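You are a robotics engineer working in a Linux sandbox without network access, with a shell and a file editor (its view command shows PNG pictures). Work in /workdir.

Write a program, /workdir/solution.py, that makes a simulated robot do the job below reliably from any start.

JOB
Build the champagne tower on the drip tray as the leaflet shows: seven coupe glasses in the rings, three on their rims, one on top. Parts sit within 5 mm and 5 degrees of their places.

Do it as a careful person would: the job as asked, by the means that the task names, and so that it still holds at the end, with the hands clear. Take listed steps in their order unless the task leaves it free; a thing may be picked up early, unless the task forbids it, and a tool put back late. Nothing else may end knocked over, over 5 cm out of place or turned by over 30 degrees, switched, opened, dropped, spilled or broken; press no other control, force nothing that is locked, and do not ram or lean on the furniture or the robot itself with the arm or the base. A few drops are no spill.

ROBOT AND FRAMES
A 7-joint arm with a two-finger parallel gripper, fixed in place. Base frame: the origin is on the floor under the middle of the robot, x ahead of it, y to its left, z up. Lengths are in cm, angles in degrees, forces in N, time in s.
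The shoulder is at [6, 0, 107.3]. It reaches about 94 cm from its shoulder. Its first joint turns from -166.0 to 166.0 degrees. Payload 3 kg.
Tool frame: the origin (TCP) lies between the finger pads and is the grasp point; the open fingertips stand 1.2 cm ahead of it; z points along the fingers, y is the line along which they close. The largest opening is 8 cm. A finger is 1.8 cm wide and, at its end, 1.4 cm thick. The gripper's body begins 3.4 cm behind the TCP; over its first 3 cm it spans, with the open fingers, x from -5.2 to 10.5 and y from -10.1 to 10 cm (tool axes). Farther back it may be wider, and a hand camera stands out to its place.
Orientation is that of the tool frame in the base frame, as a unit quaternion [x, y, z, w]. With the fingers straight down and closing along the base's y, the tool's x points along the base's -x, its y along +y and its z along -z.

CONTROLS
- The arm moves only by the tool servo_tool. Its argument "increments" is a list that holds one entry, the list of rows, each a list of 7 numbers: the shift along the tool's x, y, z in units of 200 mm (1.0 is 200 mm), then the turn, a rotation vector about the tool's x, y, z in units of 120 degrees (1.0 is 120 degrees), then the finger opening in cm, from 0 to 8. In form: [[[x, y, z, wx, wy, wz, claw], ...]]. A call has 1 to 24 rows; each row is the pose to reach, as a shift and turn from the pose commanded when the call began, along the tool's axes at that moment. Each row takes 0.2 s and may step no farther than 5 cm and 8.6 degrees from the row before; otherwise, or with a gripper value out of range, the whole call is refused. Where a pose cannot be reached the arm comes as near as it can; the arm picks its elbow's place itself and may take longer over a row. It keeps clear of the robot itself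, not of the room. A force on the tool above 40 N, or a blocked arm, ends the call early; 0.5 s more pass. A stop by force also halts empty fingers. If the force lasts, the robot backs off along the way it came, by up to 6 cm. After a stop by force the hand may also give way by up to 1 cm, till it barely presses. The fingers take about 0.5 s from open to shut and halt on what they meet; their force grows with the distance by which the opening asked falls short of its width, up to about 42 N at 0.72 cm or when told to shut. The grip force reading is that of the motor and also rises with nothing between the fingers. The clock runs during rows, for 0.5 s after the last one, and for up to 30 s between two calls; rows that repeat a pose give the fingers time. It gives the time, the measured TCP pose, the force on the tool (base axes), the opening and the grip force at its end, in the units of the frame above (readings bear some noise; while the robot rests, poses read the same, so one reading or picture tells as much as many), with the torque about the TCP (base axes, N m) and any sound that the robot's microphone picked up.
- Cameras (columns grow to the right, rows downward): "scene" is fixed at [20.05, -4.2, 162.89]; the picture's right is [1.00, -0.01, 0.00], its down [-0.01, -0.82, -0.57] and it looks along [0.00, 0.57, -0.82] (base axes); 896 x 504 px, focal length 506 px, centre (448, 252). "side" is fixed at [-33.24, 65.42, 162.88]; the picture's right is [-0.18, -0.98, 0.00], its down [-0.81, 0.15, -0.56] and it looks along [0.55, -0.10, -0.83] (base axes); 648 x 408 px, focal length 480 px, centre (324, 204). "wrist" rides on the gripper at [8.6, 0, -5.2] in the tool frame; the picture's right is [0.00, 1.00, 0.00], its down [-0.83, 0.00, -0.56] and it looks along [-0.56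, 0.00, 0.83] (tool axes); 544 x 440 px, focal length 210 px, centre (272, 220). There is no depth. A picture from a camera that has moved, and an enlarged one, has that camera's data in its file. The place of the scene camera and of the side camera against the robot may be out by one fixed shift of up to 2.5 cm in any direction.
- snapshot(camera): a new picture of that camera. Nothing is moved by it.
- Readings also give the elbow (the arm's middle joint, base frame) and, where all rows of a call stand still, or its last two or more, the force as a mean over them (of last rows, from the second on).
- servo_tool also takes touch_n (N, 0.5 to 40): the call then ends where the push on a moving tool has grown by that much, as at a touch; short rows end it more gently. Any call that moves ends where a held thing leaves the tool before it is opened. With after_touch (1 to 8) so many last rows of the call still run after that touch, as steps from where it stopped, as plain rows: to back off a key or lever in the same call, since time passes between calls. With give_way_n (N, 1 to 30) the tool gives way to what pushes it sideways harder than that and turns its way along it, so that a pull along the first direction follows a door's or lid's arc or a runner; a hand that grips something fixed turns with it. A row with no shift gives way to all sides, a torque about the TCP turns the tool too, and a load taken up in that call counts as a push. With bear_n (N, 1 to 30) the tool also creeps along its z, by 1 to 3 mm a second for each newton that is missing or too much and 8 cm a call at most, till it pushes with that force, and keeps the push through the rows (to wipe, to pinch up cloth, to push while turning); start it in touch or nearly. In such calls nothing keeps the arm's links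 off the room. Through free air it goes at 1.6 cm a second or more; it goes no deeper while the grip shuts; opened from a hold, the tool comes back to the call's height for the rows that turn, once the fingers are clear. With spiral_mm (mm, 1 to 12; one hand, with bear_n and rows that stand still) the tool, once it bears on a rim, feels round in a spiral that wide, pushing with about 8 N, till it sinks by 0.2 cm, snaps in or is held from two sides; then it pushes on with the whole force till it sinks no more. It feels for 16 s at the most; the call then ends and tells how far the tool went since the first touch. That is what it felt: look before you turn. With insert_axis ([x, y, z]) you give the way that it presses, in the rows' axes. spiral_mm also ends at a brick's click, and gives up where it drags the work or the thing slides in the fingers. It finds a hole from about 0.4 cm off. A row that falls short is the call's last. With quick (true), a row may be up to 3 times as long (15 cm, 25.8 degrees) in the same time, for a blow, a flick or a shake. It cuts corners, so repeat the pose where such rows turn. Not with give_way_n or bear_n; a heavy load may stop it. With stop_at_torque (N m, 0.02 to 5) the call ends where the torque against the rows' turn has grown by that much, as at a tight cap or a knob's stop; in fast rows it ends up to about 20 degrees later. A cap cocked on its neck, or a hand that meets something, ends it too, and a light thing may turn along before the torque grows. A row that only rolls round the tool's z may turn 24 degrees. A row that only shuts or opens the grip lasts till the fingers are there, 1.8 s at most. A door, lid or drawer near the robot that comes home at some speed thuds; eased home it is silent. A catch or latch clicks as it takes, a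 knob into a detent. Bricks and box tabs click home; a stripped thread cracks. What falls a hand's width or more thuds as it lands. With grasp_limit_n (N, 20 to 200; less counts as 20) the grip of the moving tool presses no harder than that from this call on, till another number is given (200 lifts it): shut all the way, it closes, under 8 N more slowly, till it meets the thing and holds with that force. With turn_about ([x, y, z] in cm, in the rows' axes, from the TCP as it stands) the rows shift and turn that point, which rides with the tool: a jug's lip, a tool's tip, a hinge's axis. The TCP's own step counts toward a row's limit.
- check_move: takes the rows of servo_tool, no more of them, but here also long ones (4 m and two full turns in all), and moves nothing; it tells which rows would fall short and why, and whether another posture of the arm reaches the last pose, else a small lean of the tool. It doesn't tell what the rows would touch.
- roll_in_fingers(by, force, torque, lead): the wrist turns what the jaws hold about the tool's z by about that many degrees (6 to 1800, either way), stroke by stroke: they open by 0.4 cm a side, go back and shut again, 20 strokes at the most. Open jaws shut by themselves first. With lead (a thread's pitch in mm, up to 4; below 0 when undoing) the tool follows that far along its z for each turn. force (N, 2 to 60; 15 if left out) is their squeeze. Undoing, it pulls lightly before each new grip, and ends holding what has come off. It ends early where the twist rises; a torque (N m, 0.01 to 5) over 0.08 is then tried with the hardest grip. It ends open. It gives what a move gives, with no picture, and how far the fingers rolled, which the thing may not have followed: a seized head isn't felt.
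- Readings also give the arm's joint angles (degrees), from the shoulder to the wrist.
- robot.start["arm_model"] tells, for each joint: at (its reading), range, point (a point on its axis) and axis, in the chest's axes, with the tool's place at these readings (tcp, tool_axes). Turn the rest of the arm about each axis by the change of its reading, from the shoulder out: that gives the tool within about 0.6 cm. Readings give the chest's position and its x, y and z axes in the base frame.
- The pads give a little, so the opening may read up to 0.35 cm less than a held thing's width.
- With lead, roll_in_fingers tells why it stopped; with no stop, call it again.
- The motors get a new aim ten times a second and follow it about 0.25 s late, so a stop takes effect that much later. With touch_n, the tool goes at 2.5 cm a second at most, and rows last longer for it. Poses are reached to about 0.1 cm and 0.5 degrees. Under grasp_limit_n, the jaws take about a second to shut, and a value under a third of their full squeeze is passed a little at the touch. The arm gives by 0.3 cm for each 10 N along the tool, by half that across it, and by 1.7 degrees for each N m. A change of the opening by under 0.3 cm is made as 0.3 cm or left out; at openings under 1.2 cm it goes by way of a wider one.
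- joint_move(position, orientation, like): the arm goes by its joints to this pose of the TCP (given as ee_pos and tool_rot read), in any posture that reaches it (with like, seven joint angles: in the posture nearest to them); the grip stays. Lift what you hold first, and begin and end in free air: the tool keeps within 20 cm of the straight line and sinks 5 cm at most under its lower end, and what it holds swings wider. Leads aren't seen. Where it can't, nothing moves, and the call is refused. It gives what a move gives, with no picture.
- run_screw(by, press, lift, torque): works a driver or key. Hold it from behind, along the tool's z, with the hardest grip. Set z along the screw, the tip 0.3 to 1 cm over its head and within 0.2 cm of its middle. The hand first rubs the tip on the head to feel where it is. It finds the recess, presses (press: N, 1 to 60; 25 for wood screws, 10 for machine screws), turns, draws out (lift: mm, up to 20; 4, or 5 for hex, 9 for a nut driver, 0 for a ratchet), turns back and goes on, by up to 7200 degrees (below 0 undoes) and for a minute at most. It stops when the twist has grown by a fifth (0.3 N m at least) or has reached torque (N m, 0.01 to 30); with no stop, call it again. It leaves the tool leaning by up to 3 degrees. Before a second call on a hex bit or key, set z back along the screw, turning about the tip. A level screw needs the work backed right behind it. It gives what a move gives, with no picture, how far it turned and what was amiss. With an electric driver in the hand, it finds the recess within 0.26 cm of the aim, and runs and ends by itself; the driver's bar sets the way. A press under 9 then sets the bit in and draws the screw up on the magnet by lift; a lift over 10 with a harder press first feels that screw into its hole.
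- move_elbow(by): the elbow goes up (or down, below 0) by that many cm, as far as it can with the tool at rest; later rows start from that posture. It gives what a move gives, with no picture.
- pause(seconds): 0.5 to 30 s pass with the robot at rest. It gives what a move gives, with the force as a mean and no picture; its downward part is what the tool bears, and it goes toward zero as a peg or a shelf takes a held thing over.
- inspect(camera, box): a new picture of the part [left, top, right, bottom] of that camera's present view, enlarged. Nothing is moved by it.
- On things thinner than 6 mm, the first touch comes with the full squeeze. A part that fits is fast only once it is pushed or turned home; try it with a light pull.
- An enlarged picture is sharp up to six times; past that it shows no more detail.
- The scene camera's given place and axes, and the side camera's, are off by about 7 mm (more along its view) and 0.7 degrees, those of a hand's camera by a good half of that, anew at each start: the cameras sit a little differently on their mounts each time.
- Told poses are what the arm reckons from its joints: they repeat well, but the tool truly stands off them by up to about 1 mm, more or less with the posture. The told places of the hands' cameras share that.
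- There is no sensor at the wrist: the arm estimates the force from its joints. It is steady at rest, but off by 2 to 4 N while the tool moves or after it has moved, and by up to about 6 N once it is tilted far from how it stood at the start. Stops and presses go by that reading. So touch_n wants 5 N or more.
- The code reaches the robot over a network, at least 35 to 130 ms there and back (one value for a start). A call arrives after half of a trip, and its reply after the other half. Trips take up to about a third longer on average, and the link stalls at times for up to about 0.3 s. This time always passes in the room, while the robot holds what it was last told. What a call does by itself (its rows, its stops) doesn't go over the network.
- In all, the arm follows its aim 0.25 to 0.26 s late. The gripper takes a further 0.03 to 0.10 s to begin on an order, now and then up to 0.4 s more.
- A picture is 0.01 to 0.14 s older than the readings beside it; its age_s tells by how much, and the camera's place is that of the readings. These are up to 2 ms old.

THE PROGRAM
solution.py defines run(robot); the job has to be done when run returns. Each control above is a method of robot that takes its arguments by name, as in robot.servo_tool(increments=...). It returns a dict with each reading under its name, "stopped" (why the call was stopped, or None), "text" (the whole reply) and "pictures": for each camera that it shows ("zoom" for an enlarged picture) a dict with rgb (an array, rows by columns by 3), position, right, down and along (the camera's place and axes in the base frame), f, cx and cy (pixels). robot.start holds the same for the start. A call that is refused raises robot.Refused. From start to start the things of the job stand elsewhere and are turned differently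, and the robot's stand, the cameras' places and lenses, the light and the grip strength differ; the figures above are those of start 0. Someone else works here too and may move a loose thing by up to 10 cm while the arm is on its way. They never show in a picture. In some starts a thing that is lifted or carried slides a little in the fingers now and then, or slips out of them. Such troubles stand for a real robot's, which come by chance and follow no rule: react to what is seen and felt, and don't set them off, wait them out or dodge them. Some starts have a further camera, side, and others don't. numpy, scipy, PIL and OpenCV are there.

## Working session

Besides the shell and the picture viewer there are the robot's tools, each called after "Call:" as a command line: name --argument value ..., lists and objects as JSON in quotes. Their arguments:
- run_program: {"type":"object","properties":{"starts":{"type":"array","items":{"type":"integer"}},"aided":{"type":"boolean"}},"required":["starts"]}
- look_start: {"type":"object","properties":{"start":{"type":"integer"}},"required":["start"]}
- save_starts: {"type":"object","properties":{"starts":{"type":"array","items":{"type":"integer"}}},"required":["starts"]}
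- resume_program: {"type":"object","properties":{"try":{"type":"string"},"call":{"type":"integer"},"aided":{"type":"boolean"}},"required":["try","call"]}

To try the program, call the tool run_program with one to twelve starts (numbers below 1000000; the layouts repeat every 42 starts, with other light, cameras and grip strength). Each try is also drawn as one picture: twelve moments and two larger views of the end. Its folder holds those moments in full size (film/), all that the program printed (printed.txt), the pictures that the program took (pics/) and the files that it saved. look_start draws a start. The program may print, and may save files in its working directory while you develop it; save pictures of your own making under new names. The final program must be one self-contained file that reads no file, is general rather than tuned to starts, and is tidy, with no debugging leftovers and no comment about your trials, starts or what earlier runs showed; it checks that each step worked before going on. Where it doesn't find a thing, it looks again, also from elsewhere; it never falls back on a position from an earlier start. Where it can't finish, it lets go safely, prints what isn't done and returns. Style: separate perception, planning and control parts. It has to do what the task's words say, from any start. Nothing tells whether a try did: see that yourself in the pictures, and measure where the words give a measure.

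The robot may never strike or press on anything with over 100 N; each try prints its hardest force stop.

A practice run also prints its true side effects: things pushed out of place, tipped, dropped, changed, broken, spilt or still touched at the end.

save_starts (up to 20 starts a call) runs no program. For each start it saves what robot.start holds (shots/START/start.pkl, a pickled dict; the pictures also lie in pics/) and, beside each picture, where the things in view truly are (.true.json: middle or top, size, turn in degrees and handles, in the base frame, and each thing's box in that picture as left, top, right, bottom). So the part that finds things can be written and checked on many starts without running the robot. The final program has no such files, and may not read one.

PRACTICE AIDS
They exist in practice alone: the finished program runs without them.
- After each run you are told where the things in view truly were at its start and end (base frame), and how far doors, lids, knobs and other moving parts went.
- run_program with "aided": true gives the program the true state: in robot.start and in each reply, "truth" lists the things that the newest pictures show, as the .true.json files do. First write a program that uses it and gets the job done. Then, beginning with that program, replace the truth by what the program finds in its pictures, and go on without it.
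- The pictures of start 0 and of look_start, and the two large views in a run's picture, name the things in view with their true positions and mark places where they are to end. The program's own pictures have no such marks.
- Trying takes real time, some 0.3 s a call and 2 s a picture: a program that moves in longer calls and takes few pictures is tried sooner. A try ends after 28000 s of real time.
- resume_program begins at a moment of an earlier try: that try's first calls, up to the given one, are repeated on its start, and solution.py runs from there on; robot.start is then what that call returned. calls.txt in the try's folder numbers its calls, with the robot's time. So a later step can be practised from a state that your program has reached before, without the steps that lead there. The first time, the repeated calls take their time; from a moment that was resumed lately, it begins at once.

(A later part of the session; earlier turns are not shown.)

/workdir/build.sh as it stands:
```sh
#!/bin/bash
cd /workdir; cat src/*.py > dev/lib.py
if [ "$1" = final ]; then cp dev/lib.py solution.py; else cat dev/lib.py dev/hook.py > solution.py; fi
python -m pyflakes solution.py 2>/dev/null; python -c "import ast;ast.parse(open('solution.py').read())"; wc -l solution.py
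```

```bash
cd /workdir && cat src/4_control.py src/5_job.py
```

```text
# ---------------------------------------------------------------------------------------------
# Control
# ---------------------------------------------------------------------------------------------

class Arm:
    """Moves the tool through poses and keeps track of the pose that is commanded."""

    ROWS = 24
    GRIP_FORCE = 22.0
    TOUCH_FORCE = 6.0

    def __init__(self, robot, kinematics):
        self.robot, self.kinematics, self.ways = robot, kinematics, kinematics.ways
        self.reading = robot.start
        self.aim = self.pose
        self.opening = 8.0

    @property
    def pose(self):
        return Pose(np.array(self.reading["ee_pos"], float), Rotation.from_quat(self.reading["tool_rot"]).as_matrix())

    @property
    def width(self):
        return float(self.reading["grip_width"])

    def rows(self, poses):
        return [[[*map(float, self.aim.axes.T @ (pose.place - self.aim.place) / 20.0),
                  *map(float, turn_vector(self.aim.axes.T @ pose.axes) / 120.0), float(self.opening)]
                 for pose in poses]]

    def send(self, poses, **options):
        """One call. Tells whether it ran to its end."""
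        self.reading = self.robot.servo_tool(increments=self.rows(poses), **options)
        pose, goal = self.pose, poses[-1]
        miss, twist = pose.place - goal.place, turn_vector(goal.axes.T @ pose.axes)
        arrived = not self.reading["stopped"] and np.linalg.norm(miss) < 1.0 and np.linalg.norm(twist) < 4.0
        self.aim = Pose(goal.place + 0.3 * miss, goal.axes @ turn(0.3 * twist)) if arrived else pose
        if "left the tool" in (self.reading["stopped"] or ""):
            raise Slip
        return arrived

    def eased(self, start, goal, speed):
        """Runs of rows from start to goal, each of which begins and ends gently."""
        steps = self.ways.steps(start, goal, 4.5 * speed, 7.8 * speed)
        parts = int(steps // (self.ROWS - 3)) + 1
        count = int(np.ceil(steps / parts + 1.6)) if steps > 0.3 else 1
        pace = np.minimum(1.0, 0.4 * np.minimum(np.arange(count, 0, -1), np.arange(1, count + 1)))
        return [self.ways.between(start, goal, (part + np.cumsum(pace) / pace.sum()) / parts) for part in range(parts)]

    def move(self, *goals, speed=1.0):
        """Go through the goals in free air."""
        calls = [[]]
        for start, goal in zip((self.aim, *goals), goals):
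            for run in self.eased(start, goal, speed):
                if len(calls[-1]) + len(run) > self.ROWS:
                    calls.append([])
                calls[-1] += run
        if len(calls[-1]) < self.ROWS:
            calls[-1].append(goals[-1])
        way = [self.aim]
        for call in calls:
            way += call
            if not self.send(call):
                reason = self.reading["stopped"] or "out of reach"
                self.back_off(way)
                raise Trouble(f"the arm stopped on its way ({reason})")

    def creep(self, *goals):
        """Go through the goals in short legs and keep the elbow up, which a leaning tool would draw aside."""
        for goal in goals:
            for pose in self.ways.sample(self.aim, goal, 9.0, 20.0):
                self.move(pose, speed=0.4)
                if self.drift()[1][0] > 3.0:
                    self.reading = self.robot.move_elbow(by=20.0)
                    self.aim = self.pose

    def back_off(self, way):
        """Return a little along a way that was cut short."""
        reached = np.argmin([self.ways.steps(self.aim, pose, 4.5, 7.8) for pose in way])
        self.send(self.ways.sample(self.aim, way[max(0, reached - 2)], 1.0, 3.0)[:self.ROWS])

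    def can_reach(self, goal):
        """Whether the way to the goal is clear of the robot's own frame."""
        way = self.ways.between(self.aim, goal, np.arange(1, 13) / 12)
        return "every row is in reach" in self.robot.check_move(increments=self.rows(way))["text"]

    def rise_to(self, z):
        """Go straight up to this height, or as far as the arm gets."""
        poses = [self.aim.at_height(height) for height in np.arange(z, self.aim.place[2], -2.0)]
        if poses and (reached := self.kinematics.inverse(poses)[1]).any():
            self.move(poses[reached.argmax()], speed=0.7)

    def feel(self, goal, step):
        """Go slowly to the goal and stop at a touch. Tells whether the goal was reached."""
        count = int(np.clip(np.ceil(np.linalg.norm(goal.place - self.aim.place) / step), 1, self.ROWS))
        return self.send(self.ways.between(self.aim, goal, np.arange(1, count + 1) / count),
                         touch_n=self.TOUCH_FORCE)

    def set_fingers(self, opening):
        self.opening = opening
        self.send([self.aim] * 3, grasp_limit_n=self.GRIP_FORCE)

    def drift(self):
        """The joint angles that the plans count on here, and how far the elbow and the wrist are from them."""
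        (joints,), (reached,) = self.kinematics.inverse([self.aim])
        planned, present = self.kinematics.forward(np.array([joints, self.reading["joint angles"]]))[0]
        return joints, reached * np.linalg.norm(planned - present, axis=1)[3:5]

    def raise_elbow(self):
        """Return to the planned posture. The tool has to be in free air."""
        joints, (elbow_drift, wrist_drift) = self.drift()
        if elbow_drift > 8.0 or wrist_drift > 1.2:
            try:
                self.reading = self.robot.joint_move(
                    position=self.aim.place.tolist(), like=joints.tolist(),
                    orientation=Rotation.from_matrix(self.aim.axes).as_quat().tolist())
            except self.robot.Refused:
                self.reading = self.robot.move_elbow(by=20.0)
            self.aim = self.pose


class Surveyor:
    """Takes the hand camera round to find the tray, the leaflet, the glasses and the free room."""

    LOWEST = 38.0           # over the table, for ways that count on nothing but TALLEST
    TRAY_VIEWS = [(34, 95, 0), (19, 140, 18), (19, 220, -18), (34, 265, 0), (34, 350, 0)]   # height, wrist, lean
    CLOSE_VIEWS = (110.0, 220.0, 330.0)     # wrist
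    TABLE_VIEWS = [(-15, 8, 38), (-34, 12, 38), (-54, -2, 38), (-34, -16, 38), (-36, -26, 58), (-46, -4, 58),
                   (-30, 16, 58), (0, 12, 58), (-12, -10, 58), (0, -32, 58), (16, -10, 58), (32, 16, 58),
                   (44, -4, 58), (36, -26, 58), (32, -16, 38), (34, 12, 38), (15, 8, 38)]     # right, back, height

    def __init__(self, robot, arm):
        self.robot, self.arm = robot, arm
        self.shoulder = arm.kinematics.shoulder
        self.mount = np.zeros(6)

    def look(self):
        return View(self.robot.snapshot(camera="wrist")["pictures"]["wrist"], self.mount)

    def look_from(self, pose):
        self.arm.move(pose)
        self.arm.raise_elbow()
        return self.look()

    def over(self, point, height, wrist, lean):
        return Pose(point + height * UP, pointing_down(heading(point - self.shoulder) + wrist) @ turn([0.0, lean, 0.0]))

    def tray_guesses(self):
        """Rough places of the tray: from the fixed cameras, then from a sweep of the hand camera."""
        heights = self.shoulder[2] + np.arange(-46.0, -15.0, 3.0)
        for camera in sorted(set(self.robot.start["pictures"]) - {"wrist"}):
            view = View(self.robot.snapshot(camera=camera)["pictures"][camera])
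            yield spot_tray(view, self.shoulder, 90.0, heights)
        self.arm.rise_to(self.shoulder[2] + 15.0)
        for swing in heading(self.arm.aim.place - self.shoulder) + np.array([0.0, -35.0, 35.0]):
            view = self.look_from(self.over(self.shoulder + 45.0 * unit(swing), 15.0, 180.0, 0.0))
            yield spot_tray(view, self.shoulder, 90.0, heights)

    def study_tray(self):
        """Find the tray and calibrate the hand camera on it: (tray, views)."""
        for score, rough in self.tray_guesses():
            if score < 0.35:
                continue
            self.arm.rise_to(rough[2] + 40.0)
            views = [self.look_from(self.over(rough, 40.0, 180.0, 0.0))]
            tray = find_tray(views[0], rough, 15.0, rough[2] + np.arange(-8.0, 9.0, 2.0))
            if tray is None:
                continue
            views += [self.look_from(self.over(tray.centre, *view)) for view in self.TRAY_VIEWS]
            guesses = [find_tray(view, tray.centre, 18.0, tray.centre[2] + np.arange(-2.0, 3.0, 2.0)) or tray
                       for view in views]
            tray, mount, support = fit_tray(views, guesses, self.mount)
            if support > 0.7:
                self.mount = mount
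                return tray, views
        raise Trouble("the drip tray was not found")

    def study_table(self, tray, yaw, offset):
        """Views from above. Where the robot's own frame is in the way, the view is taken from lower down."""
        views = []
        for right, back, height in self.TABLE_VIEWS:
            point = tray.centre + right * unit(yaw - 90.0) + back * unit(yaw)
            poses = (overhead_pose(self.arm.kinematics, point + z * UP)
                     for z in (max(height + offset, self.LOWEST), self.LOWEST))
            pose = next(filter(self.arm.can_reach, poses), None)
            if pose is not None:
                with suppress(Trouble):
                    views.append(self.look_from(pose))
        return views

    def study(self, point, outline):
        """Enlarged views of the outline, with the hand over this point of the table or as near to it as it gets."""
        swing, distance = heading(point - self.shoulder), np.clip(level_distance(point, self.shoulder), 28.0, 68.0)
        point, views = np.array([*(self.shoulder + distance * unit(swing))[:2], point[2]]), []
        self.arm.rise_to(point[2] + self.LOWEST)
        for wrist in self.CLOSE_VIEWS:
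            box = self.look_from(self.over(point, self.LOWEST, wrist, 0.0)).box(outline, 4)
            views.append(View(self.robot.inspect(camera="wrist", box=box)["pictures"]["zoom"], self.mount))
        return views

    def study_tower(self, tray):
        return self.study(tray.centre, np.array([circle(tray.centre + tier * GLASS_HEIGHT * UP, radius)
                                                 for tier, radius in enumerate((TRAY_RADIUS + 2.0, 13.0, 9.5, 5.0))]))

    def study_glass(self, tray, rough):
        return self.study(np.array([*rough.top[:2], tray.centre[2]]), circle(rough.top, 2.5 * GLASS_RADIUS))


class Builder:
    """Builds the tower glass by glass and checks each step."""

    GLASSES = 11
    FULL_TIERS = (7, 10, 11)
    STEPS = 20              # for one place of the tower, at the most
    SETBACKS = 5
    WELL_PLACED = (0.3, 2.0)    # shift and tilt
    PASSABLE = (0.42, 3.5)

    def __init__(self, robot):
        self.arm = Arm(robot, Kinematics(robot.start))
        self.surveyor = Surveyor(robot, self.arm)
        self.tray = self.planner = None
        self.slots, self.loose, self.fallen, self.spots, self.shunned = [], [], [], [], []
        self.built = {}     # feet, by the index of their slot
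        self.attempts = Counter()
        self.transfer = self.held = None

    @property
    def feet(self):
        return self.loose + list(self.built.values()) + stand_ins(self.fallen, self.tray)

    @property
    def missing(self):
        return self.GLASSES - len(self.built) - len(self.loose) - len(self.fallen)

    def survey(self):
        """Find the tray, the leaflet, the glasses and the free room."""
        if self.planner:
            self.take_stock(self.planner.leaflet.yaw, [])
            return
        self.tray, views = self.surveyor.study_tray()
        leaflet = find_leaflet(views, self.tray, table_colour(views, self.tray))
        self.take_stock(leaflet.yaw if leaflet else heading(self.tray.centre - self.arm.ways.shoulder), views)

    def take_stock(self, yaw, views):
        """Find the loose glasses and the free room, with a second round if something is missing."""
        kinematics, astray = self.arm.kinematics, self.check_tower() if self.slots else []
        for offset in (0.0, -4.0):
            views = views + self.surveyor.study_table(self.tray, yaw, offset)
            colour = table_colour(views, self.tray)
            self.loose = find_glasses(views, self.tray, self.tray.centre, 60.0, 0.28) + astray
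            self.find_fallen(views, colour)
            leaflet = find_leaflet(views, self.tray, colour)
            if leaflet and self.missing <= 0:
                break
        if leaflet is None:
            raise Trouble("the leaflet was not found")
        room = map_room(views, self.tray, leaflet, self.feet, colour)
        self.planner = Planner(Space(kinematics, self.tray, room), self.tray, leaflet, self.shunned)
        if not self.built:
            self.slots = self.planner.slots()

    def find_fallen(self, views, colour):
        """Seek the glasses that are missing among the things that lie on the table."""
        self.fallen = []
        for rough in spot_fallen(views, self.tray, self.loose, colour)[:3] if self.missing > 0 else []:
            with suppress(Trouble):
                if self.missing > 0 and (glass := see_fallen(self.surveyor.study_glass(self.tray, rough), rough)):
                    self.fallen.append(glass)

    def check_tower(self):
        """See which glasses still stand in their places. Gives the others that are found in the tower."""
        views = self.surveyor.study_tower(self.tray)
        if not any(map(self.tray_unmoved, views)):
            self.follow_tray()
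            views = self.surveyor.study_tower(self.tray)
        built, astray = {}, find_stacked(views, self.tray)
        for index, slot in reversed(list(enumerate(self.slots))):
            foot = agreed_foot(views, slot, 1 if index in self.built else 2)
            if any(stands_on(upper, slot) for upper in [*built.values(), *astray]):
                built[index] = self.built.get(index, slot)
            elif foot is not None and index in self.built and level_distance(foot, self.built[index]) < 0.4:
                built[index] = self.built[index]
            elif foot is not None:
                astray = without(astray, foot) + [foot]
            if index in built:
                astray = without(astray, slot)
        self.built = built
        return astray

    def tray_unmoved(self, view):
        """Whether the view shows the tray's rings in their places, or the glasses that hide them."""
        fits = ((fit_standing(view, foot, 0.6), foot) for foot in self.built.values())
        return tray_in_place(view, self.tray) or any(
            support > 0.4 and level_distance(seen, foot) < 0.4 for (seen, support), foot in fits)

    def follow_tray(self):
        """Find a tray that has been moved, and move the tower's places with it."""
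        old = self.tray
        found = find_tray(self.surveyor.look(), old.centre, 20.0, old.centre[2:])
        if found is None:
            raise Trouble("the drip tray is gone")
        spin = wrap(found.yaw - old.yaw, 60.0)
        self.tray = Tray(found.centre, old.yaw + spin)
        self.slots = [found.centre + turn(spin * UP) @ (slot - old.centre) for slot in self.slots]
        self.built = {index: self.slots[index] for index in self.built}

    def go_over(self, pose):
        """Take the empty hand to a place high above the pose."""
        route = self.planner.empty_route(self.arm.aim, pose, self.feet)
        if route is None:
            raise Trouble("there is no clear way to the glass")
        self.arm.move(route[0])
        self.arm.opening = 8.0
        self.arm.move(route[1])
        self.arm.raise_elbow()

    def were_moved(self, view, foot):
        """Bring a glass and its neighbours up to date. Tells whether any of them was moved."""
        before, self.loose = self.loose, follow_glasses(view, self.loose, foot, self.tray)
        return self.loose is not before

    def approach(self):
        """Bring the open hand over the glass. Gives the glass, or None if things have been moved."""
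        arm, grip, source = self.arm, self.transfer.grip, self.transfer.source
        hover = grip.hover(self.transfer.pick_pose)
        self.go_over(hover)
        if self.were_moved(self.surveyor.look(), source.foot):
            return None
        above, arm.opening = arm.aim, grip.opening
        if source.fallen:
            arm.creep(hover)
        else:
            arm.move(hover, speed=0.7)
        view = self.surveyor.look()
        if self.were_moved(view, source.foot):
            return None
        glass = see_glass(view, source)
        if glass is None and not self.were_moved(self.surveyor.look_from(above), source.foot):
            raise Trouble("a glass is not where it was")
        return glass

    def pick(self, glass):
        arm, grip = self.arm, self.transfer.grip
        pose = grip.pose(glass if glass.fallen else Glass(glass.plumb_foot), self.transfer.pick_yaw)
        arm.move(grip.hover(pose), speed=0.7)
        if not arm.feel(pose, 0.4):
            raise Trouble("the fingers met something above the glass")
        arm.set_fingers(grip.closing)
        if not grip.holds(arm.width):
            raise Trouble("the fingers did not close on the glass")
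        self.held = Held(glass, arm.pose)
        if off_tray(glass.foot, self.tray) and not glass.fallen:
            self.spots = without(self.spots, glass.foot) + [glass.foot]

    def carry(self, target, *goals, speed):
        """Move with the glass and see how it sits in the fingers. Gives the pose that stands it on the target."""
        arm, grip = self.arm, self.transfer.grip
        arm.move(*goals, speed=speed)
        if not grip.holds(arm.width):
            raise Slip
        view = self.surveyor.look()
        glass, support = follow_held(view, self.held.at(arm.pose), arm.pose.axes[:, 1])
        if support < 0.4:
            raise Trouble("the glass can't be made out in the fingers")
        self.held = Held(glass, arm.pose)
        if not off_tray(target, self.tray) and not self.tray_unmoved(view):
            raise Trouble("the tray is not where it was")
        seat = seating(arm.pose, glass, target)
        if self.planner.space.ease([seat], grip, self.feet)[0] < -0.3:
            raise Trouble("the glass sits too crooked in the fingers")
        return seat

    def route_to(self, pose):
        route = self.planner.loaded_route(self.arm.aim, pose, self.transfer.grip, self.held.at(self.arm.aim), self.feet)
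        if route is None:
            raise Trouble("there is no clear way for the glass")
        return route

    def place(self, target, yaw):
        """Stand the held glass on the target and see where it stands."""
        arm, grip = self.arm, self.transfer.grip
        seat = self.carry(target.foot, *self.route_to(grip.pose(target, yaw)), speed=0.5)
        arm.move(seat.at_height(arm.aim.place[2]), speed=0.3)
        for _ in range(3):
            seat = self.carry(target.foot, seat.shifted(2.0 * UP), speed=0.3)
            if self.touch_down(seat):
                break
        else:
            raise Trouble("the glass does not sit down in its place")
        arm.set_fingers(grip.opening)
        self.held = None
        arm.move(grip.hover(arm.aim), speed=0.3)
        glass = see_glass(self.surveyor.look(), target)
        if glass is None:
            raise Trouble("the glass does not stand where it was put")
        return glass

    def touch_down(self, seat):
        """Lower the glass till it stands. Tells whether that was at the right height."""
        arm = self.arm
        arm.move(seat.shifted(2.0 * UP), speed=0.3)
        return (arm.feel(seat.shifted(0.6 * UP), 0.3) and not arm.feel(seat.shifted(-0.4 * UP), 0.05)
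                and abs(arm.pose.place[2] - seat.place[2]) < 0.22 and self.transfer.grip.holds(arm.width))

    def set_down(self, target, yaw):
        """Put a glass that was picked up lying on the table, upright or not, and see from above where it is."""
        arm, grip = self.arm, self.transfer.grip
        seat = grip.pose(target, yaw)
        arm.creep(*self.route_to(seat), seat.shifted(2.0 * UP))
        if not grip.holds(arm.width):
            raise Slip
        if arm.feel(seat.shifted(-0.8 * UP), 0.12) or arm.pose.place[2] > seat.place[2] + 0.8:
            raise Trouble("the glass does not sit down on the table")
        arm.set_fingers(grip.opening)
        self.held = None
        arm.creep(grip.hover(arm.aim), arm.aim.shifted(16.0 * UP))
        views = self.surveyor.study_glass(self.tray, target)
        glass = see_fallen(views, target) if target.fallen else see_standing(views, self.tray, target.foot)
        if glass is None:
            raise Trouble("the glass is not where it was put")
        return glass

    def put(self, target, yaw):
        return self.set_down(target, yaw) if self.transfer.source.fallen else self.place(target, yaw)

    def step(self):
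        """One transfer towards the first empty place of the tower."""
        index = min(set(range(self.GLASSES)) - set(self.built))
        self.transfer = self.planner.next_transfer(self.slots[index], self.loose, self.fallen,
                                                   list(self.built.values()), self.spots)
        if self.transfer is None:
            raise Trouble("no glass can be brought to the next place")
        glass = self.approach()
        if glass is None:
            return
        self.loose = without(self.loose, self.transfer.source.foot)
        self.fallen = [other for other in self.fallen if other is not self.transfer.source]
        if not self.fits(glass, index):
            self.pick(glass)
            glass = self.put(self.transfer.target, self.transfer.place_yaw)
            self.attempts[index] += not off_tray(glass.foot, self.tray)
        self.transfer = None
        if self.fits(glass, index):
            self.built[index] = glass.plumb_foot
            self.confirm_tier()
        elif glass.fallen:
            self.fallen.append(glass)
        else:
            self.loose.append(glass.plumb_foot)

    def fits(self, glass, index):
        """Whether the glass stands well in this place. After several attempts more is let pass."""
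        shift, tilt = self.WELL_PLACED if self.attempts[index] < 3 else self.PASSABLE
        return np.linalg.norm(glass.foot - self.slots[index]) < shift and glass.tilt < tilt

    def confirm_tier(self):
        count = len(self.built)
        if count in self.FULL_TIERS:
            self.loose += self.check_tower()
            if len(self.built) < count:
                raise Trouble("the tower is not as it was built")

    def shun_transfer(self):
        """Keep later plans away from the pose at which the present transfer failed."""
        if self.transfer:
            self.shunned.append(self.transfer.place_pose if self.held else self.transfer.pick_pose)

    @property
    def holding(self):
        return self.held is not None and self.transfer.grip.holds(self.arm.width)

    def let_go(self):
        """Put a glass that is still held back where it came from, or else straight down, and take the hand up."""
        arm, transfer = self.arm, self.transfer
        if transfer is None:
            return
        with suppress(Trouble):
            if self.holding:
                self.put(transfer.source, transfer.pick_yaw)
        with suppress(Trouble):
            if self.holding:
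                arm.feel(arm.aim.at_height(self.tray.centre[2] + GLASS_HEIGHT - 2.0), 0.3)
        self.held = self.transfer = None
        arm.set_fingers(max(arm.opening, transfer.grip.opening))
        with suppress(Trouble):
            arm.move(transfer.grip.hover(arm.aim), speed=0.3)
            arm.opening = 8.0
            arm.rise_to(self.tray.centre[2] + Surveyor.LOWEST)

    def recover(self, trouble):
        """Free the hand after a setback and bring the arm back into its usual posture."""
        if not isinstance(trouble, Slip):
            self.shun_transfer()
        self.let_go()
        if self.tray and self.arm.aim.place[2] > self.tray.centre[2] + TALLEST:
            self.arm.raise_elbow()
        print(f"Looking round again: {trouble}.")

    def build(self):
        steps, setbacks, surveyed = Counter(), Counter(), False
        while not surveyed or len(self.built) < self.GLASSES:
            stage = len(self.built)
            steps[stage] += 1
            if steps[stage] > self.STEPS:
                raise Trouble("the glasses don't stay in their places")
            try:
                if surveyed:
                    self.step()
                else:
                    self.survey()
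                surveyed = True
            except Trouble as trouble:
                setbacks[stage] += 1
                if setbacks[stage] > self.SETBACKS:
                    raise
                self.recover(trouble)
                surveyed = False
        self.arm.rise_to(self.tray.centre[2] + Surveyor.LOWEST + 6.0)


def run(robot):
    builder = Builder(robot)
    try:
        builder.build()
    except (Trouble, robot.Refused) as trouble:
        with suppress(robot.Refused):
            builder.let_go()
        print(f"Not done: {trouble}; {len(builder.built)} of {Builder.GLASSES} glasses stand in the tower.")
    else:
        print("The tower stands.")
```

```bash
cd /workdir && cat dev/hook.py dev/exp_tip.py dev/sum.py; ls runs; cat dev/ed.py
```

```text
# ======== dev hook ========
import pickle as _pk, time as _tm, traceback as _tb
np.set_printoptions(precision=2,suppress=True,linewidth=250)
_LOG=[]; _OUT=open('dev.txt','w'); _S={'n':0,'truth':[]}
def _p(*a): print(f"[{_S['n']}]",*a,file=_OUT,flush=True)
class _Spy:
    def __init__(s,r): s._r=r; s.start=r.start; s.Refused=r.Refused
    def __getattr__(s,name):
        f=getattr(s._r,name)
        def g(**k):
            _S['n']+=1
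            try: r=f(**k)
            except s._r.Refused as e: _p('REFUSED',name,e); raise
            if r.get('truth'): _S['truth']=r['truth']
            if 'ee_pos' in r: _S['r']=r
            _LOG.append((_S['n'],name,{a:b for a,b in k.items()},{a:b for a,b in r.items() if a!='pictures'}))
            if r.get('stopped') and 'as much as was asked' not in r['stopped']: _p('stop:',r['stopped'][:150],r.get('ee_pos'),r.get('wrist_force'),r.get('grip_width'))
            if name in('joint_move','move_elbow'): _p(name,r['joint angles'])
            for l in r['text'].split('\n'):
                if any(w in l.lower() for w in('sound','heard','thud','short','microphone')): _p('check:' if name=='check_move' else 'text:',l[:200])
            return r
        return g
def _near(p):
    G=[t for t in _S['truth'] if t['name']=='coupe glass']
    if not G: return ''
    t=min(G,key=lambda t:np.linalg.norm(np.array(t['centre'])-p)); return f"err {p-np.array(t['centre'])} tilt {t['tilt']}"
def _wrap(cls,name,after):
    f=getattr(cls,name)
    def g(s,*a,**k):
        try: r=f(s,*a,**k)
        except Trouble as e: _p('TROUBLE in',name,e); raise
        after(s,r,*a); return r
    setattr(cls,name,g)
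def _sv(s,r,*a):
    _p('tray',s.tray.centre,'%.1f'%s.tray.yaw,'mount',s.surveyor.mount,'leaflet',s.planner.leaflet.edge,s.planner.leaflet.yaw,len(s.loose),'loose',len(s.built),'built')
    _S['survey']=_S.get('survey') or dict(tray=(s.tray.centre,s.tray.yaw),mount=s.surveyor.mount,loose=list(s.loose),leaflet=(s.planner.leaflet.edge,s.planner.leaflet.yaw),heights=_S.get('H'),n=_S['n'])
_mh=map_room
def map_room(*a): R=_mh(*a); _S['H']=np.packbits(R); return R
_wrap(Builder,'take_stock',_sv)
def _nt(s,T,slot,loose,fallen,built,*a):
    if T is None: return
    P=[T.pick_pose,T.place_pose]
    _p('PLAN',len(built),'slot' if T.target.foot is slot else 'RIGHT %s roll %.0f'%('lay' if T.target.fallen else 'up',T.grip.roll(T.source,T.pick_yaw)) if T.source.fallen else 'STAGE',T.grip,T.source.foot,'r%.0f'%level_distance(T.source.foot,s.ways.shoulder),'->',T.target.foot,'psi',np.array([s.ways.numbers(p)[3] for p in P]).round(),'ease',s.space.ease(P,T.grip,without(loose+built,T.source.foot)))
_wrap(Planner,'next_transfer',_nt)
_ct=Surveyor.study_tower
def _st(s,tray): _S['tv']=_ct(s,tray); return _S['tv']
Surveyor.study_tower=_st
def _cht(s,r):
    _p('TOWER',sorted(s.built),'astray',r,'tray',[tray_in_place(v,s.tray) for v in _S['tv']])
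    _p('   sup',' '.join('%d:'%i+'/'.join('%.0f'%(100*fit_standing(v,sl)[1]) for v in _S['tv']) for i,sl in enumerate(s.slots)))
    _p('   off',np.array([level_distance(f,s.slots[i]) for i,f in sorted(s.built.items())]))
_wrap(Builder,'check_tower',_cht)
_wrap(Builder,'approach',lambda s,r:_p('  see','MOVED' if r is None else f'{r.foot-s.transfer.source.foot} tilt {r.tilt:.1f} {_near(r.foot+4.4*r.axis)}'))
_wrap(Builder,'pick',lambda s,r,g:_p('  grip',s.arm.width,s.arm.reading['grasp_force'],s.arm.reading['joint angles']))
_fg=follow_held
def follow_held(view,guess,h):
    g,sup=_fg(view,guess,h); _p('  held d',g.foot-guess.foot,'tilt %.1f sup %.2f'%(g.tilt,sup),_near(g.foot+4.4*g.axis),'w',_S['r']['grip_width']); return g,sup
_wrap(Builder,'place',lambda s,r,t,y:_p('  placed off',r.foot-t.foot,'%.1f'%r.tilt,'target',_near(t.foot+4.4*UP)))
_wrap(Builder,'set_down',lambda s,r,t,y:_p('  STOOD',r.foot-t.foot,'tilt %.0f'%r.tilt,_near(r.foot+4.4*r.axis)))
_cr=Arm.creep
def _cr2(s,*g):
    _cr(s,*g); _p('  crept',s.drift()[1],s.reading['joint angles'],_near(s.pose.place))
Arm.creep=_cr2
_wrap(Builder,'touch_down',lambda s,r,seat:_p('  touch',r,'%.2f'%(s.arm.pose.place[2]-seat.place[2]),s.arm.reading['wrist_force']))
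_fr=fit_rim
def fit_rim(v,g,*a): r=_fr(v,g,*a); _S.setdefault('fr',[]).append(round(r[1],2)); return r
_sf=see_fallen
def see_fallen(v,rough):
    _S['fr']=[]; g=_sf(v,rough); _p('FALLEN rough',rough.foot+4.4*rough.axis,_near(rough.foot+4.4*rough.axis),'->',g and f'tilt {g.tilt:.1f} {_near(g.foot+4.4*g.axis)}','sup',np.array(_S['fr'])); return g
_run=run
def run(robot):
    t=_tm.time()
    try: _run(_Spy(robot))
    except Exception: _p(_tb.format_exc()); raise
    finally:
        _p('real %.0f s'%(_tm.time()-t)); _pk.dump(dict(log=_LOG,survey=_S.get('survey'),start={a:b for a,b in robot.start.items() if a!='pictures'}),open('log.pkl','wb'))

# ======== experiment: lay glasses down on purpose, then let the program stand them up ========
def _tip(b,rng):
    P=b.planner; C=[]
    for f in b.loose:
        for yaw in np.arange(0,360,15.):
            d=-unit(yaw); land=f+8*d; others=without(b.feet,f); pivot=f+2.92*d
            room=min(P.space.room_gap(np.array([land+8*UP,land+4*d+8*UP])).min(), glass_gap(land+4*UP,others), glass_gap(land+3*d+4*UP,others), level_distance(land,b.tray.centre)-13)
            if room<3 or (land+4*d-b.tray.centre)@unit(P.leaflet.yaw)<-17: continue
            p=Grip(0,-12).pose(Glass(f),yaw); poses=[]
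            for a in (0,12,24,36,44):
                R=turn(a*np.cross(UP,d)); poses.append(Pose(pivot+0.1*UP*(a>0)+R@(p.place-pivot),R@p.axes))
            if P.space.ease(poses,GRIPS[0],others).min()>0.15: C.append((room,f,yaw,poses))
    if not C: return False
    room,f,yaw,poses=C[rng.integers(len(C))]; _p('TIP',room,f,yaw)
    b.go_over(poses[0].shifted(4.5*UP)); b.arm.move(poses[0].shifted(4.5*UP),speed=0.7); b.arm.move(poses[0],speed=0.3)
    b.arm.set_fingers(6.); b.spots=without(b.spots,f)+[f]
    try: b.arm.move(*poses[1:],speed=0.4)
    except Trouble as e: _p(e)
    b.arm.set_fingers(8.)
    b.arm.move(b.arm.aim.shifted(8*UP),speed=0.3)
    b.arm.rise_to(f[2]+38)
    if FULL: return b.take_stock(P.leaflet.yaw,[])
    b.loose=without(b.loose,f); d=-unit(yaw)
    V=b.surveyor.study(f+9*d,circle(f+9*d+3*UP,17.)); G=[t for t in _S['truth'] if t['name']=='coupe glass' and t['tilt']>40 and all(np.linalg.norm(np.array(t['centre'])-g.foot-4.4*g.axis)>2 for g in b.fallen)]
    fits=[fit_rim(V,lying(np.array([*G[0]['centre'][:2],f[2]]),h)) for h in yaw+180+np.arange(-40,41,6.)] if G else []
    if not fits: return b.take_stock(P.leaflet.yaw,[])
    g=max(fits,key=lambda x:x[1])[0]; g=see_fallen(b.surveyor.study_glass(b.tray,g),g)
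    if g is None: return b.take_stock(P.leaflet.yaw,[])
    b.fallen.append(g)
_step=Builder.step; _rng=np.random.default_rng(SEED); _tipped=set()
def _st2(s):
    index=len(s.built)
    if index in TIPS and index not in _tipped and not s.fallen:
        _tipped.add(index); _tip(s,_rng)
    return _step(s)
Builder.step=_st2
"""short account of runs: python dev/sum.py 012"""
import sys,glob,re,pickle,numpy as np
np.set_printoptions(precision=2,suppress=True)
for d in sorted(glob.glob(f'/workdir/runs/{sys.argv[1]}_*'),key=lambda d:int(d.split('start')[1])):
    try: T=open(d+'/dev.txt').read().split('\n')
    except: print(d,'no log'); continue
    vec=lambda l,k:np.array(re.search(k+r' \[([^\]]*)\]',l).group(1).split(),float)
    off=[np.linalg.norm(vec(l,'placed off')) for l in T if 'placed off' in l]
    err=[np.linalg.norm(vec(l,'err')[:2]) for l in T if 'placed off' in l and 'err' in l]
    tz=[float(l.split()[3]) for l in T if '  touch' in l]
    print(d.split('/')[-1],open(d+'/printed.txt').read().strip().split('\n')[-1][:90],'| off %.2f true %.2f touch %.2f..%.2f'%(max(off,default=0),max(err,default=0),min(tz,default=0),max(tz,default=0)),T[-2])
    for l in T:
        odd=any(w in l for w in('TROUBLE','MOVED','STAGE','RIGHT','STOOD','FALLEN','stop:','text:','Error','touch False'))
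        if '  held' in l: odd=np.linalg.norm(vec(l,'held d'))>0.25 or float(l.split('sup ')[1][:4])<0.5
        if 'placed off' in l: odd=np.linalg.norm(vec(l,'placed off'))>0.2
        if odd: print('    ',l[:190])
002_start1
004_start4
005_start4
006_start4
007_start4
008_start15
008_start27
008_start3
008_start7
009_start0
009_start20
009_start24
009_start4
009_start6
009_start8
010_start0
010_start4
011_start0
011_start4
012_start0
012_start20
012_start4
012_start6
013_start0
013_start3
013_start4
013_start6
014_start15
014_start24
014_start27
014_start3
014_start32
014_start37
014_start6
014_start9
015_start27
015_start9
016_start27
016_start9
017_start43
017_start44
017_start47
017_start49
017_start50
017_start52
017_start53
017_start54
017_start55
017_start56
017_start58
017_start59
018_start53
018_start9
019_start53
019_start60
020_start53
021_start53
022_start53
023_start60
023_start61
def edit(p,pairs):
    s=open(p).read()
    for a,b in pairs:
        assert s.count(a)==1,(p,a,s.count(a))
        s=s.replace(a,b)
    open(p,'w').write(s)
```

```bash
cd /workdir && ./build.sh && (echo "SEED=1; FULL=True; TIPS=(2,5,7,8)"; cat dev/exp_tip.py) >> solution.py && python -c "import ast;ast.parse(open('solution.py').read())"
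```

```text
1679 solution.py
```

Call:
run_program --starts '[60,61]' --aided true

```text
start 60: the program ran to its end; ended at 1216 s after 750 calls; force stops 0; side effects: none; picture: runs/024_start60/film.png
truly, at the start (base frame, cm): drip tray middle [36.1, 52.3, 74.9], turned -45.0 degrees; coupe glass middle [21.8, 64.7, 78.4], turned -43.0 degrees; coupe glass middle [50.3, 34.7, 78.4], turned -26.0 degrees; coupe glass middle [16.3, 56.5, 78.4], turned -45.0 degrees; coupe glass middle [34.6, 27.1, 78.4], turned -33.0 degrees; coupe glass middle [29.1, 72.6, 78.4], turned -37.0 degrees; coupe glass middle [55.7, 46.5, 78.4], turned -44.0 degrees; coupe glass middle [7.3, 63.1, 78.4], turned -46.0 degrees; coupe glass middle [46.0, 21.7, 78.4], turned -95.0 degrees; coupe glass middle [23.2, 84.5, 78.4], turned 43.0 degrees; coupe glass middle [64.3, 37.9, 78.4], turned 160.0 degrees; coupe glass middle [20.7, 40.5, 78.4], turned 11.0 degrees; round balloon middle [60.7, 24.1, 85.2], turned -43.0 degrees; tower leaflet middle [59.6, 69.3, 87.3], turned -41.0 degrees; star balloon middle [73.7, 28.4, 88.6], turned -50.0 degrees
truly, at the end (base frame, cm): drip tray middle [36.1, 52.3, 74.9], turned -45.0 degrees; coupe glass middle [36.1, 52.2, 96.5], turned -59.0 degrees; coupe glass middle [34.0, 44.9, 78.9], turned -6.0 degrees; coupe glass middle [32.9, 49.2, 87.7], turned -65.0 degrees; coupe glass middle [28.7, 50.3, 78.9], turned 99.0 degrees; coupe glass middle [30.7, 57.7, 78.9], turned -42.0 degrees; coupe glass middle [38.0, 59.7, 78.9], turned -24.0 degrees; coupe glass middle [34.9, 56.5, 87.7], turned -71.0 degrees; coupe glass middle [40.3, 51.1, 87.7], turned -74.0 degrees; coupe glass middle [41.4, 46.9, 78.9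], turned 133.0 degrees; coupe glass middle [36.0, 52.4, 78.9], turned -175.0 degrees; coupe glass middle [43.4, 54.3, 78.9], turned -3.0 degrees
truly, parts that move: pink favor box inner wall turns from 90 (shut) to 0 (open) degrees: -0 at the start, -0 to -0 on the way, -0 at the end; pink favor box wall top turns from 90 (shut) to 0 (open) degrees: -0 at the start, -0 to -0 on the way, -0 at the end; pink favor box right front ear turns from 90 (shut) to 0 (open) degrees: -0 at the start, -0 to -0 on the way, -0 at the end; pink favor box front wall turns from 90 (shut) to 0 (open) degrees: -0 at the start, -0 to -0 on the way, -0 at the end; pink favor box left front ear turns from 90 (shut) to 0 (open) degrees: -0 at the start, -0 to -0 on the way, -0 at the end
The tower stands.

start 61: the program ran to its end; ended at 910 s after 667 calls; force stops 0; side effects: none; picture: runs/024_start61/film.png
truly, at the start (base frame, cm): drip tray middle [52.5, 11.5, 74.9], turned -90.0 degrees; coupe glass middle [46.4, 33.9, 78.4], turned -62.0 degrees; coupe glass middle [49.2, -7.9, 78.4], turned -82.0 degrees; coupe glass middle [35.7, 38.8, 78.4], turned 9.0 degrees; coupe glass middle [34.3, -8.3, 78.4], turned 108.0 degrees; coupe glass middle [62.0, 28.9, 78.4], turned -90.0 degrees; coupe glass middle [63.0, -7.0, 78.4], turned -86.0 degrees; coupe glass middle [69.3, 39.5, 78.4], turned -171.0 degrees; coupe glass middle [39.9, -21.3, 78.4], turned -118.0 degrees; coupe glass middle [59.3, 46.6, 78.4], turned 103.0 degrees; coupe glass middle [60.2, -18.6, 78.4], turned 85.0 degrees; coupe glass middle [32.2, 22.5, 78.4], turned -83.0 degrees; truffle pack middle [48.0, 48.0, 74.9], turned -4.0 degrees; pink favor box left front ear middle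 [38.0, 64.9, 74.1], turned to -0.0 degrees (shut 90.0, open 0.0); pink favor box inner wall middle [49.5, 58.3, 74.1], turned to -0.0 degrees (shut 90.0, open 0.0); pink favor box wall top middle [49.5, 61.4, 74.1], turned to -0.0 degrees (shut 90.0, open 0.0)
truly, at the end (base frame, cm): drip tray middle [52.5, 11.5, 74.9], turned -90.0 degrees; coupe glass middle [52.5, 3.9, 78.9], turned -96.0 degrees; coupe glass middle [59.1, 15.3, 78.9], turned -57.0 degrees; coupe glass middle [52.5, 19.1, 78.9], turned 93.0 degrees; coupe glass middle [48.0, 11.5, 87.7], turned 119.0 degrees; coupe glass middle [45.8, 15.3, 78.9], turned -100.0 degrees; coupe glass middle [59.0, 7.7, 78.9], turned -71.0 degrees; coupe glass middle [45.8, 7.6, 78.9], turned 169.0 degrees; coupe glass middle [52.3, 11.5, 96.5], turned -74.0 degrees; coupe glass middle [54.6, 15.2, 87.7], turned 77.0 degrees; coupe glass middle [52.4, 11.5, 78.9], turned 120.0 degrees; coupe glass middle [54.6, 7.7, 87.7], turned -112.0 degrees
truly, parts that move: pink favor box left front ear turns from 90 (shut) to 0 (open) degrees: -0 at the start, -0 to -0 on the way, -0 at the end; pink favor box inner wall turns from 90 (shut) to 0 (open) degrees: -0 at the start, -0 to -0 on the way, -0 at the end; pink favor box wall top turns from 90 (shut) to 0 (open) degrees: -0 at the start, -0 to -0 on the way, -0 at the end; pink favor box right front ear turns from 90 (shut) to 0 (open) degrees: -0 at the start, -0 to -0 on the way, -0 at the end; pink favor box front wall turns from 90 (shut) to 0 (open) degrees: -0 at the start, -0 to -0 on the way, -0 at the end
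Looking round again: there is no clear way to the glass.
Looking round again: there is no clear way to the glass.
Looking round again: there is no clear way to the glass.
The tower stands.
```

```bash
cd /workdir && python dev/sum.py 024 | sed 's/ sup \[.*//; s/rough .* -> / /' | cut -c1-190; grep -n TIP runs/024_start6*/dev.txt
```

```text
024_start60 The tower stands. | off 0.15 true 0.14 touch -0.09..0.08 [750] real 729 s
     [193] FALLEN  tilt 85.2 err [-0.05  0.02 -0.08] tilt 85
     [193] PLAN 2 RIGHT lay roll 2 FootGrip(side=1, lean=0, flex=-90.0) [34.93 28.93 76.84] r41 -> [34.77 22.72 76.9 ] psi [108. 146.] ease [0.79 0.81]
     [226] FALLEN  tilt 85.1 err [-0.01  0.01 -0.11] tilt 85
     [226]   STOOD [ 0.19 -0.19 -0.09] tilt 85 err [-0.01  0.01 -0.11] tilt 85
     [226] PLAN 2 RIGHT up roll 1 Grip(side=0, lean=-45, flex=28.0) [34.97 22.53 76.82] r37 -> [34.47 27.1  73.99] psi [227. 252.] ease [0.31 0.44]
     [266]   STOOD [-0.05 -0.13  0.  ] tilt 0 err [-0.08 -0.03 -0.01] tilt 0
     [406] FALLEN  tilt 85.2 err [-0.04 -0.04 -0.21] tilt 85
     [406] PLAN 5 RIGHT lay roll 2 FootGrip(side=1, lean=0, flex=-90.0) [34.49 29.38 76.72] r41 -> [25.09 40.81 76.9 ] psi [136. 209.] ease [0.76 0.81]
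     [446] FALLEN  tilt 86.2 err [ 0.08  0.02 -0.21] tilt 86
     [446]   STOOD [ 0.27 -0.   -0.21] tilt 86 err [ 0.08  0.02 -0.21] tilt 86
     [446] PLAN 5 RIGHT up roll 1 Grip(side=0, lean=-35, flex=28.0) [25.36 40.81 76.7 ] r45 -> [20.72 40.51 73.99] psi [290. 290.] ease [0.16 1.  ]
     [483]   STOOD [0.1  0.04 0.  ] tilt 0 err [ 0.02 -0.05 -0.01] tilt 0
     [614] FALLEN  tilt 83.8 err [-0.02 -0.   -0.13] tilt 85
     [614] PLAN 7 RIGHT up roll 2 Grip(side=0, lean=-52, flex=28.0) [44.99 23.53 76.69] r46 -> [34.42 26.97 73.99] psi [269. 267.] ease [0.48 0.45]
     [651]   STOOD [-0.32  0.69  0.  ] tilt 0 err [ 0.   -0.04 -0.01] tilt 0
024_start61 The tower stands. | off 0.20 true 0.13 touch -0.10..0.01 [667] real 591 s
     [80]   see MOVED
     [206] FALLEN  tilt 85.0 err [-0.18 -0.03 -0.03] tilt 85
     [206] PLAN 2 RIGHT up roll 1 Grip(side=0, lean=-52, flex=28.0) [37.34 38.92 76.88] r50 -> [35.57 38.88 73.99] psi [136. 238.] ease [0.52 0.45]
     [251]   STOOD [-0.4  0.9  0. ] tilt 0 err [-0.14 -0.02 -0.01] tilt 0
     [656]   placed off [-0.2   0.01  0.  ] 0.0 target err [ 0.09  0.02 -0.01] tilt 0
runs/024_start60/dev.txt:19:[110] TIP 5.463420822113104 [34.47 27.1  73.99] 240.0
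runs/024_start60/dev.txt:74:[324] TIP 4.43748970204771 [34.42 26.97 73.99] 270.0
runs/024_start60/dev.txt:124:[533] TIP 7.499999999999999 [45.9  21.72 73.99] 315.0
runs/024_start61/dev.txt:28:[118] TIP 7.5 [35.57 38.88 73.99] 180.0
runs/024_start61/dev.txt:75:[310] TIP 3.545376530296032 [32.03 22.52 73.99] 180.0
runs/024_start61/dev.txt:106:[430] TIP 7.5 [32.   22.52 73.99] 240.0
runs/024_start61/dev.txt:126:[518] TIP 7.5 [39.02 -2.49 73.99] 135.0
```

```bash
cd /workdir && sed -n 68,135p runs/024_start61/dev.txt | grep -v 'held d\|  grip\|  touch\|   sup\|   off' | cut -c1-220
```

```text
[291] PLAN 4 slot Grip(side=0, lean=0, flex=-90.0) [35.16 39.78 73.99] r49 -> [52.4  19.12 74.49] psi [271. 273.] ease [1. 1.]
[296]   see [ 0.06 -0.    0.  ] tilt 0.0 err [-0.08 -0.02 -0.01] tilt 0
[310]   placed off [-0.04  0.    0.  ] 0.0 target err [-0.1   0.02 -0.01] tilt 0
[310] TIP 3.545376530296032 [32.03 22.52 73.99] 180.0
[321] TOWER [0, 1, 2, 3, 4] astray [] tray [np.True_, np.True_, np.True_]
[330] joint_move [53.8, 21.1, 2.8, 95.2, -13.6, 30.0, -160.1]
[355] joint_move [-0.7, -57.1, -1.4, 140.2, -10.9, 63.3, -163.0]
[362] joint_move [-34.6, -28.6, -0.8, 123.3, -9.1, 51.3, -164.3]
[366] REFUSED joint_move it found no way there; nothing moved
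[367] move_elbow [-13.1, -60.9, -16.3, 138.2, -35.2, 73.0, -142.9]
[371] REFUSED joint_move it found no way there; nothing moved
[372] move_elbow [-14.5, -57.5, -19.0, 167.1, -39.3, 39.5, -141.6]
[379] joint_move [-1.4, -23.4, -2.6, 148.4, -19.3, 21.2, -154.5]
[380] tray [52.39 11.52 73.99] 29.9 mount [ 0.09  0.18  0.36 -0.32  0.19 -0.08] leaflet [70.79 10.52 73.99] 0.0 6 loose 5 built
[380] PLAN 5 slot Grip(side=0, lean=0, flex=-90.0) [61.96 28.95 73.99] r63 -> [45.81 15.33 74.49] psi [168. 164.] ease [1. 1.]
[385]   see [ 0.01 -0.02  0.  ] tilt 0.0 err [-0.03  0.04 -0.01] tilt 0
[399]   placed off [-0.01  0.01  0.  ] 0.0 target err [ 0.01  0.03 -0.01] tilt 0
[399] PLAN 6 slot Grip(side=1, lean=0, flex=-90.0) [69.18 39.48 73.99] r75 -> [45.8   7.73 74.49] psi [231. 231.] ease [1. 1.]
[404]   see [0.07 0.04 0.  ] tilt 0.0 err [-0.05  0.02 -0.01] tilt 0
[419]   placed off [-0.03 -0.11  0.  ] 0.0 target err [ 0.    0.13 -0.01] tilt 0
[422] joint_move [13.1, -14.0, 0.7, 126.8, 0.5, 67.1, 69.5]
[430] TOWER [0, 1, 2, 3, 4, 5, 6] astray [] tray [np.True_, np.True_, np.True_]
[430] TIP 7.5 [32.   22.52 73.99] 240.0
[440] TOWER [0, 1, 2, 3, 4, 5, 6] astray [] tray [np.True_, np.True_, np.True_]
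[473] joint_move [-0.8, -57.1, -1.5, 140.3, -10.8, 63.1, -163.0]
[480] joint_move [-34.9, -28.6, -0.6, 123.3, -9.2, 51.3, -164.5]
[484] REFUSED joint_move it found no way there; nothing moved
[485] move_elbow [-13.2, -61.0, -16.4, 138.3, -35.0, 72.8, -143.0]
[489] REFUSED joint_move it found no way there; nothing moved
[490] move_elbow [-14.6, -57.5, -19.3, 167.1, -39.7, 39.5, -141.2]
[497] joint_move [-2.3, -23.4, -1.6, 148.4, -16.9, 21.5, -156.6]
[498] tray [52.39 11.52 73.99] 29.9 mount [ 0.09  0.18  0.36 -0.32  0.19 -0.08] leaflet [70.79 10.52 73.99] 0.0 4 loose 7 built
[498] PLAN 7 slot Grip(side=0, lean=0, flex=-90.0) [31.96 22.51 73.99] r34 -> [54.58  7.72 83.29] psi [224. 226.] ease [0.94 1.  ]
[501] joint_move [41.2, -37.7, -0.3, 152.6, -0.4, 64.8, -43.8]
[504]   see [ 0.14 -0.01  0.  ] tilt 0.0 err [-0.1  -0.01 -0.01] tilt 0
[518]   placed off [-0.08  0.    0.  ] 0.0 target err [-0.02  0.02 -0.01] tilt 0
[518] TIP 7.5 [39.02 -2.49 73.99] 135.0
[528] TOWER [0, 1, 2, 3, 4, 5, 6, 7] astray [] tray [np.True_, np.True_, np.True_]
[561] joint_move [-0.4, -57.2, -1.6, 140.4, -11.6, 63.1, -162.5]
[568] joint_move [-34.2, -28.7, -1.1, 123.5, -9.5, 51.0, -164.2]
[572] REFUSED joint_move it found no way there; nothing moved
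[573] move_elbow [-13.3, -60.8, -16.3, 138.1, -34.9, 73.1, -143.2]
[577] REFUSED joint_move it found no way there; nothing moved
[578] move_elbow [-14.5, -57.3, -18.9, 166.9, -39.2, 39.9, -141.3]
```

```bash
cd /workdir && grep -n -B6 -A3 TROUBLE runs/024_start61/dev.txt | cut -c1-220 | head -80; cat runs/024_start61/printed.txt; sed -n 135,200p runs/024_start61/dev.txt | grep -v 'held d\|  grip\|  touch\|   sup\|   off' | cut -c1-220
```

```text
Looking round again: there is no clear way to the glass.
Looking round again: there is no clear way to the glass.
Looking round again: there is no clear way to the glass.
The tower stands.
[578] move_elbow [-14.5, -57.3, -18.9, 166.9, -39.2, 39.9, -141.3]
[585] joint_move [-2.2, -23.5, -1.8, 148.6, -17.4, 21.0, -155.9]
[586] tray [52.39 11.52 73.99] 29.9 mount [ 0.09  0.18  0.36 -0.32  0.19 -0.08] leaflet [70.82  9.84 73.99] 1.0 3 loose 8 built
[586] PLAN 8 slot Grip(side=0, lean=0, flex=-90.0) [59.13 46.65 73.99] r71 -> [54.59 15.32 83.29] psi [224. 222.] ease [0.98 1.  ]
[591]   see [0.06 0.01 0.  ] tilt 0.0 err [-0.11  0.06 -0.01] tilt 0
[606]   placed off [-0.05 -0.09  0.  ] 0.0 target err [-0.01  0.12 -0.01] tilt 0
[606] PLAN 9 slot Grip(side=0, lean=0, flex=-90.0) [39.03 -2.51 73.99] r33 -> [48.   11.53 83.29] psi [169. 170.] ease [0.69 1.  ]
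[611]   see [ 0.09 -0.05  0.  ] tilt 0.0 err [ 0.02  0.05 -0.01] tilt 0
[625]   placed off [-0.06 -0.03  0.  ] 0.0 target err [ 0.    0.03 -0.01] tilt 0
[635] TOWER [0, 1, 2, 3, 4, 5, 6, 7, 8, 9] astray [] tray [np.True_, np.True_, np.True_]
[635] PLAN 10 slot Grip(side=0, lean=0, flex=-90.0) [ 39.85 -21.28  73.99] r40 -> [52.39 11.52 92.09] psi [177. 176.] ease [0.62 1.  ]
[641]   see [ 0.09 -0.08  0.  ] tilt 0.0 err [ 0.03 -0.06 -0.01] tilt 0
[656]   placed off [-0.2   0.01  0.  ] 0.0 target err [ 0.09  0.02 -0.01] tilt 0
[666] TOWER [0, 1, 2, 3, 4, 5, 6, 7, 8, 9, 10] astray [] tray [np.True_, np.True_, np.True_]
[667] real 591 s
```

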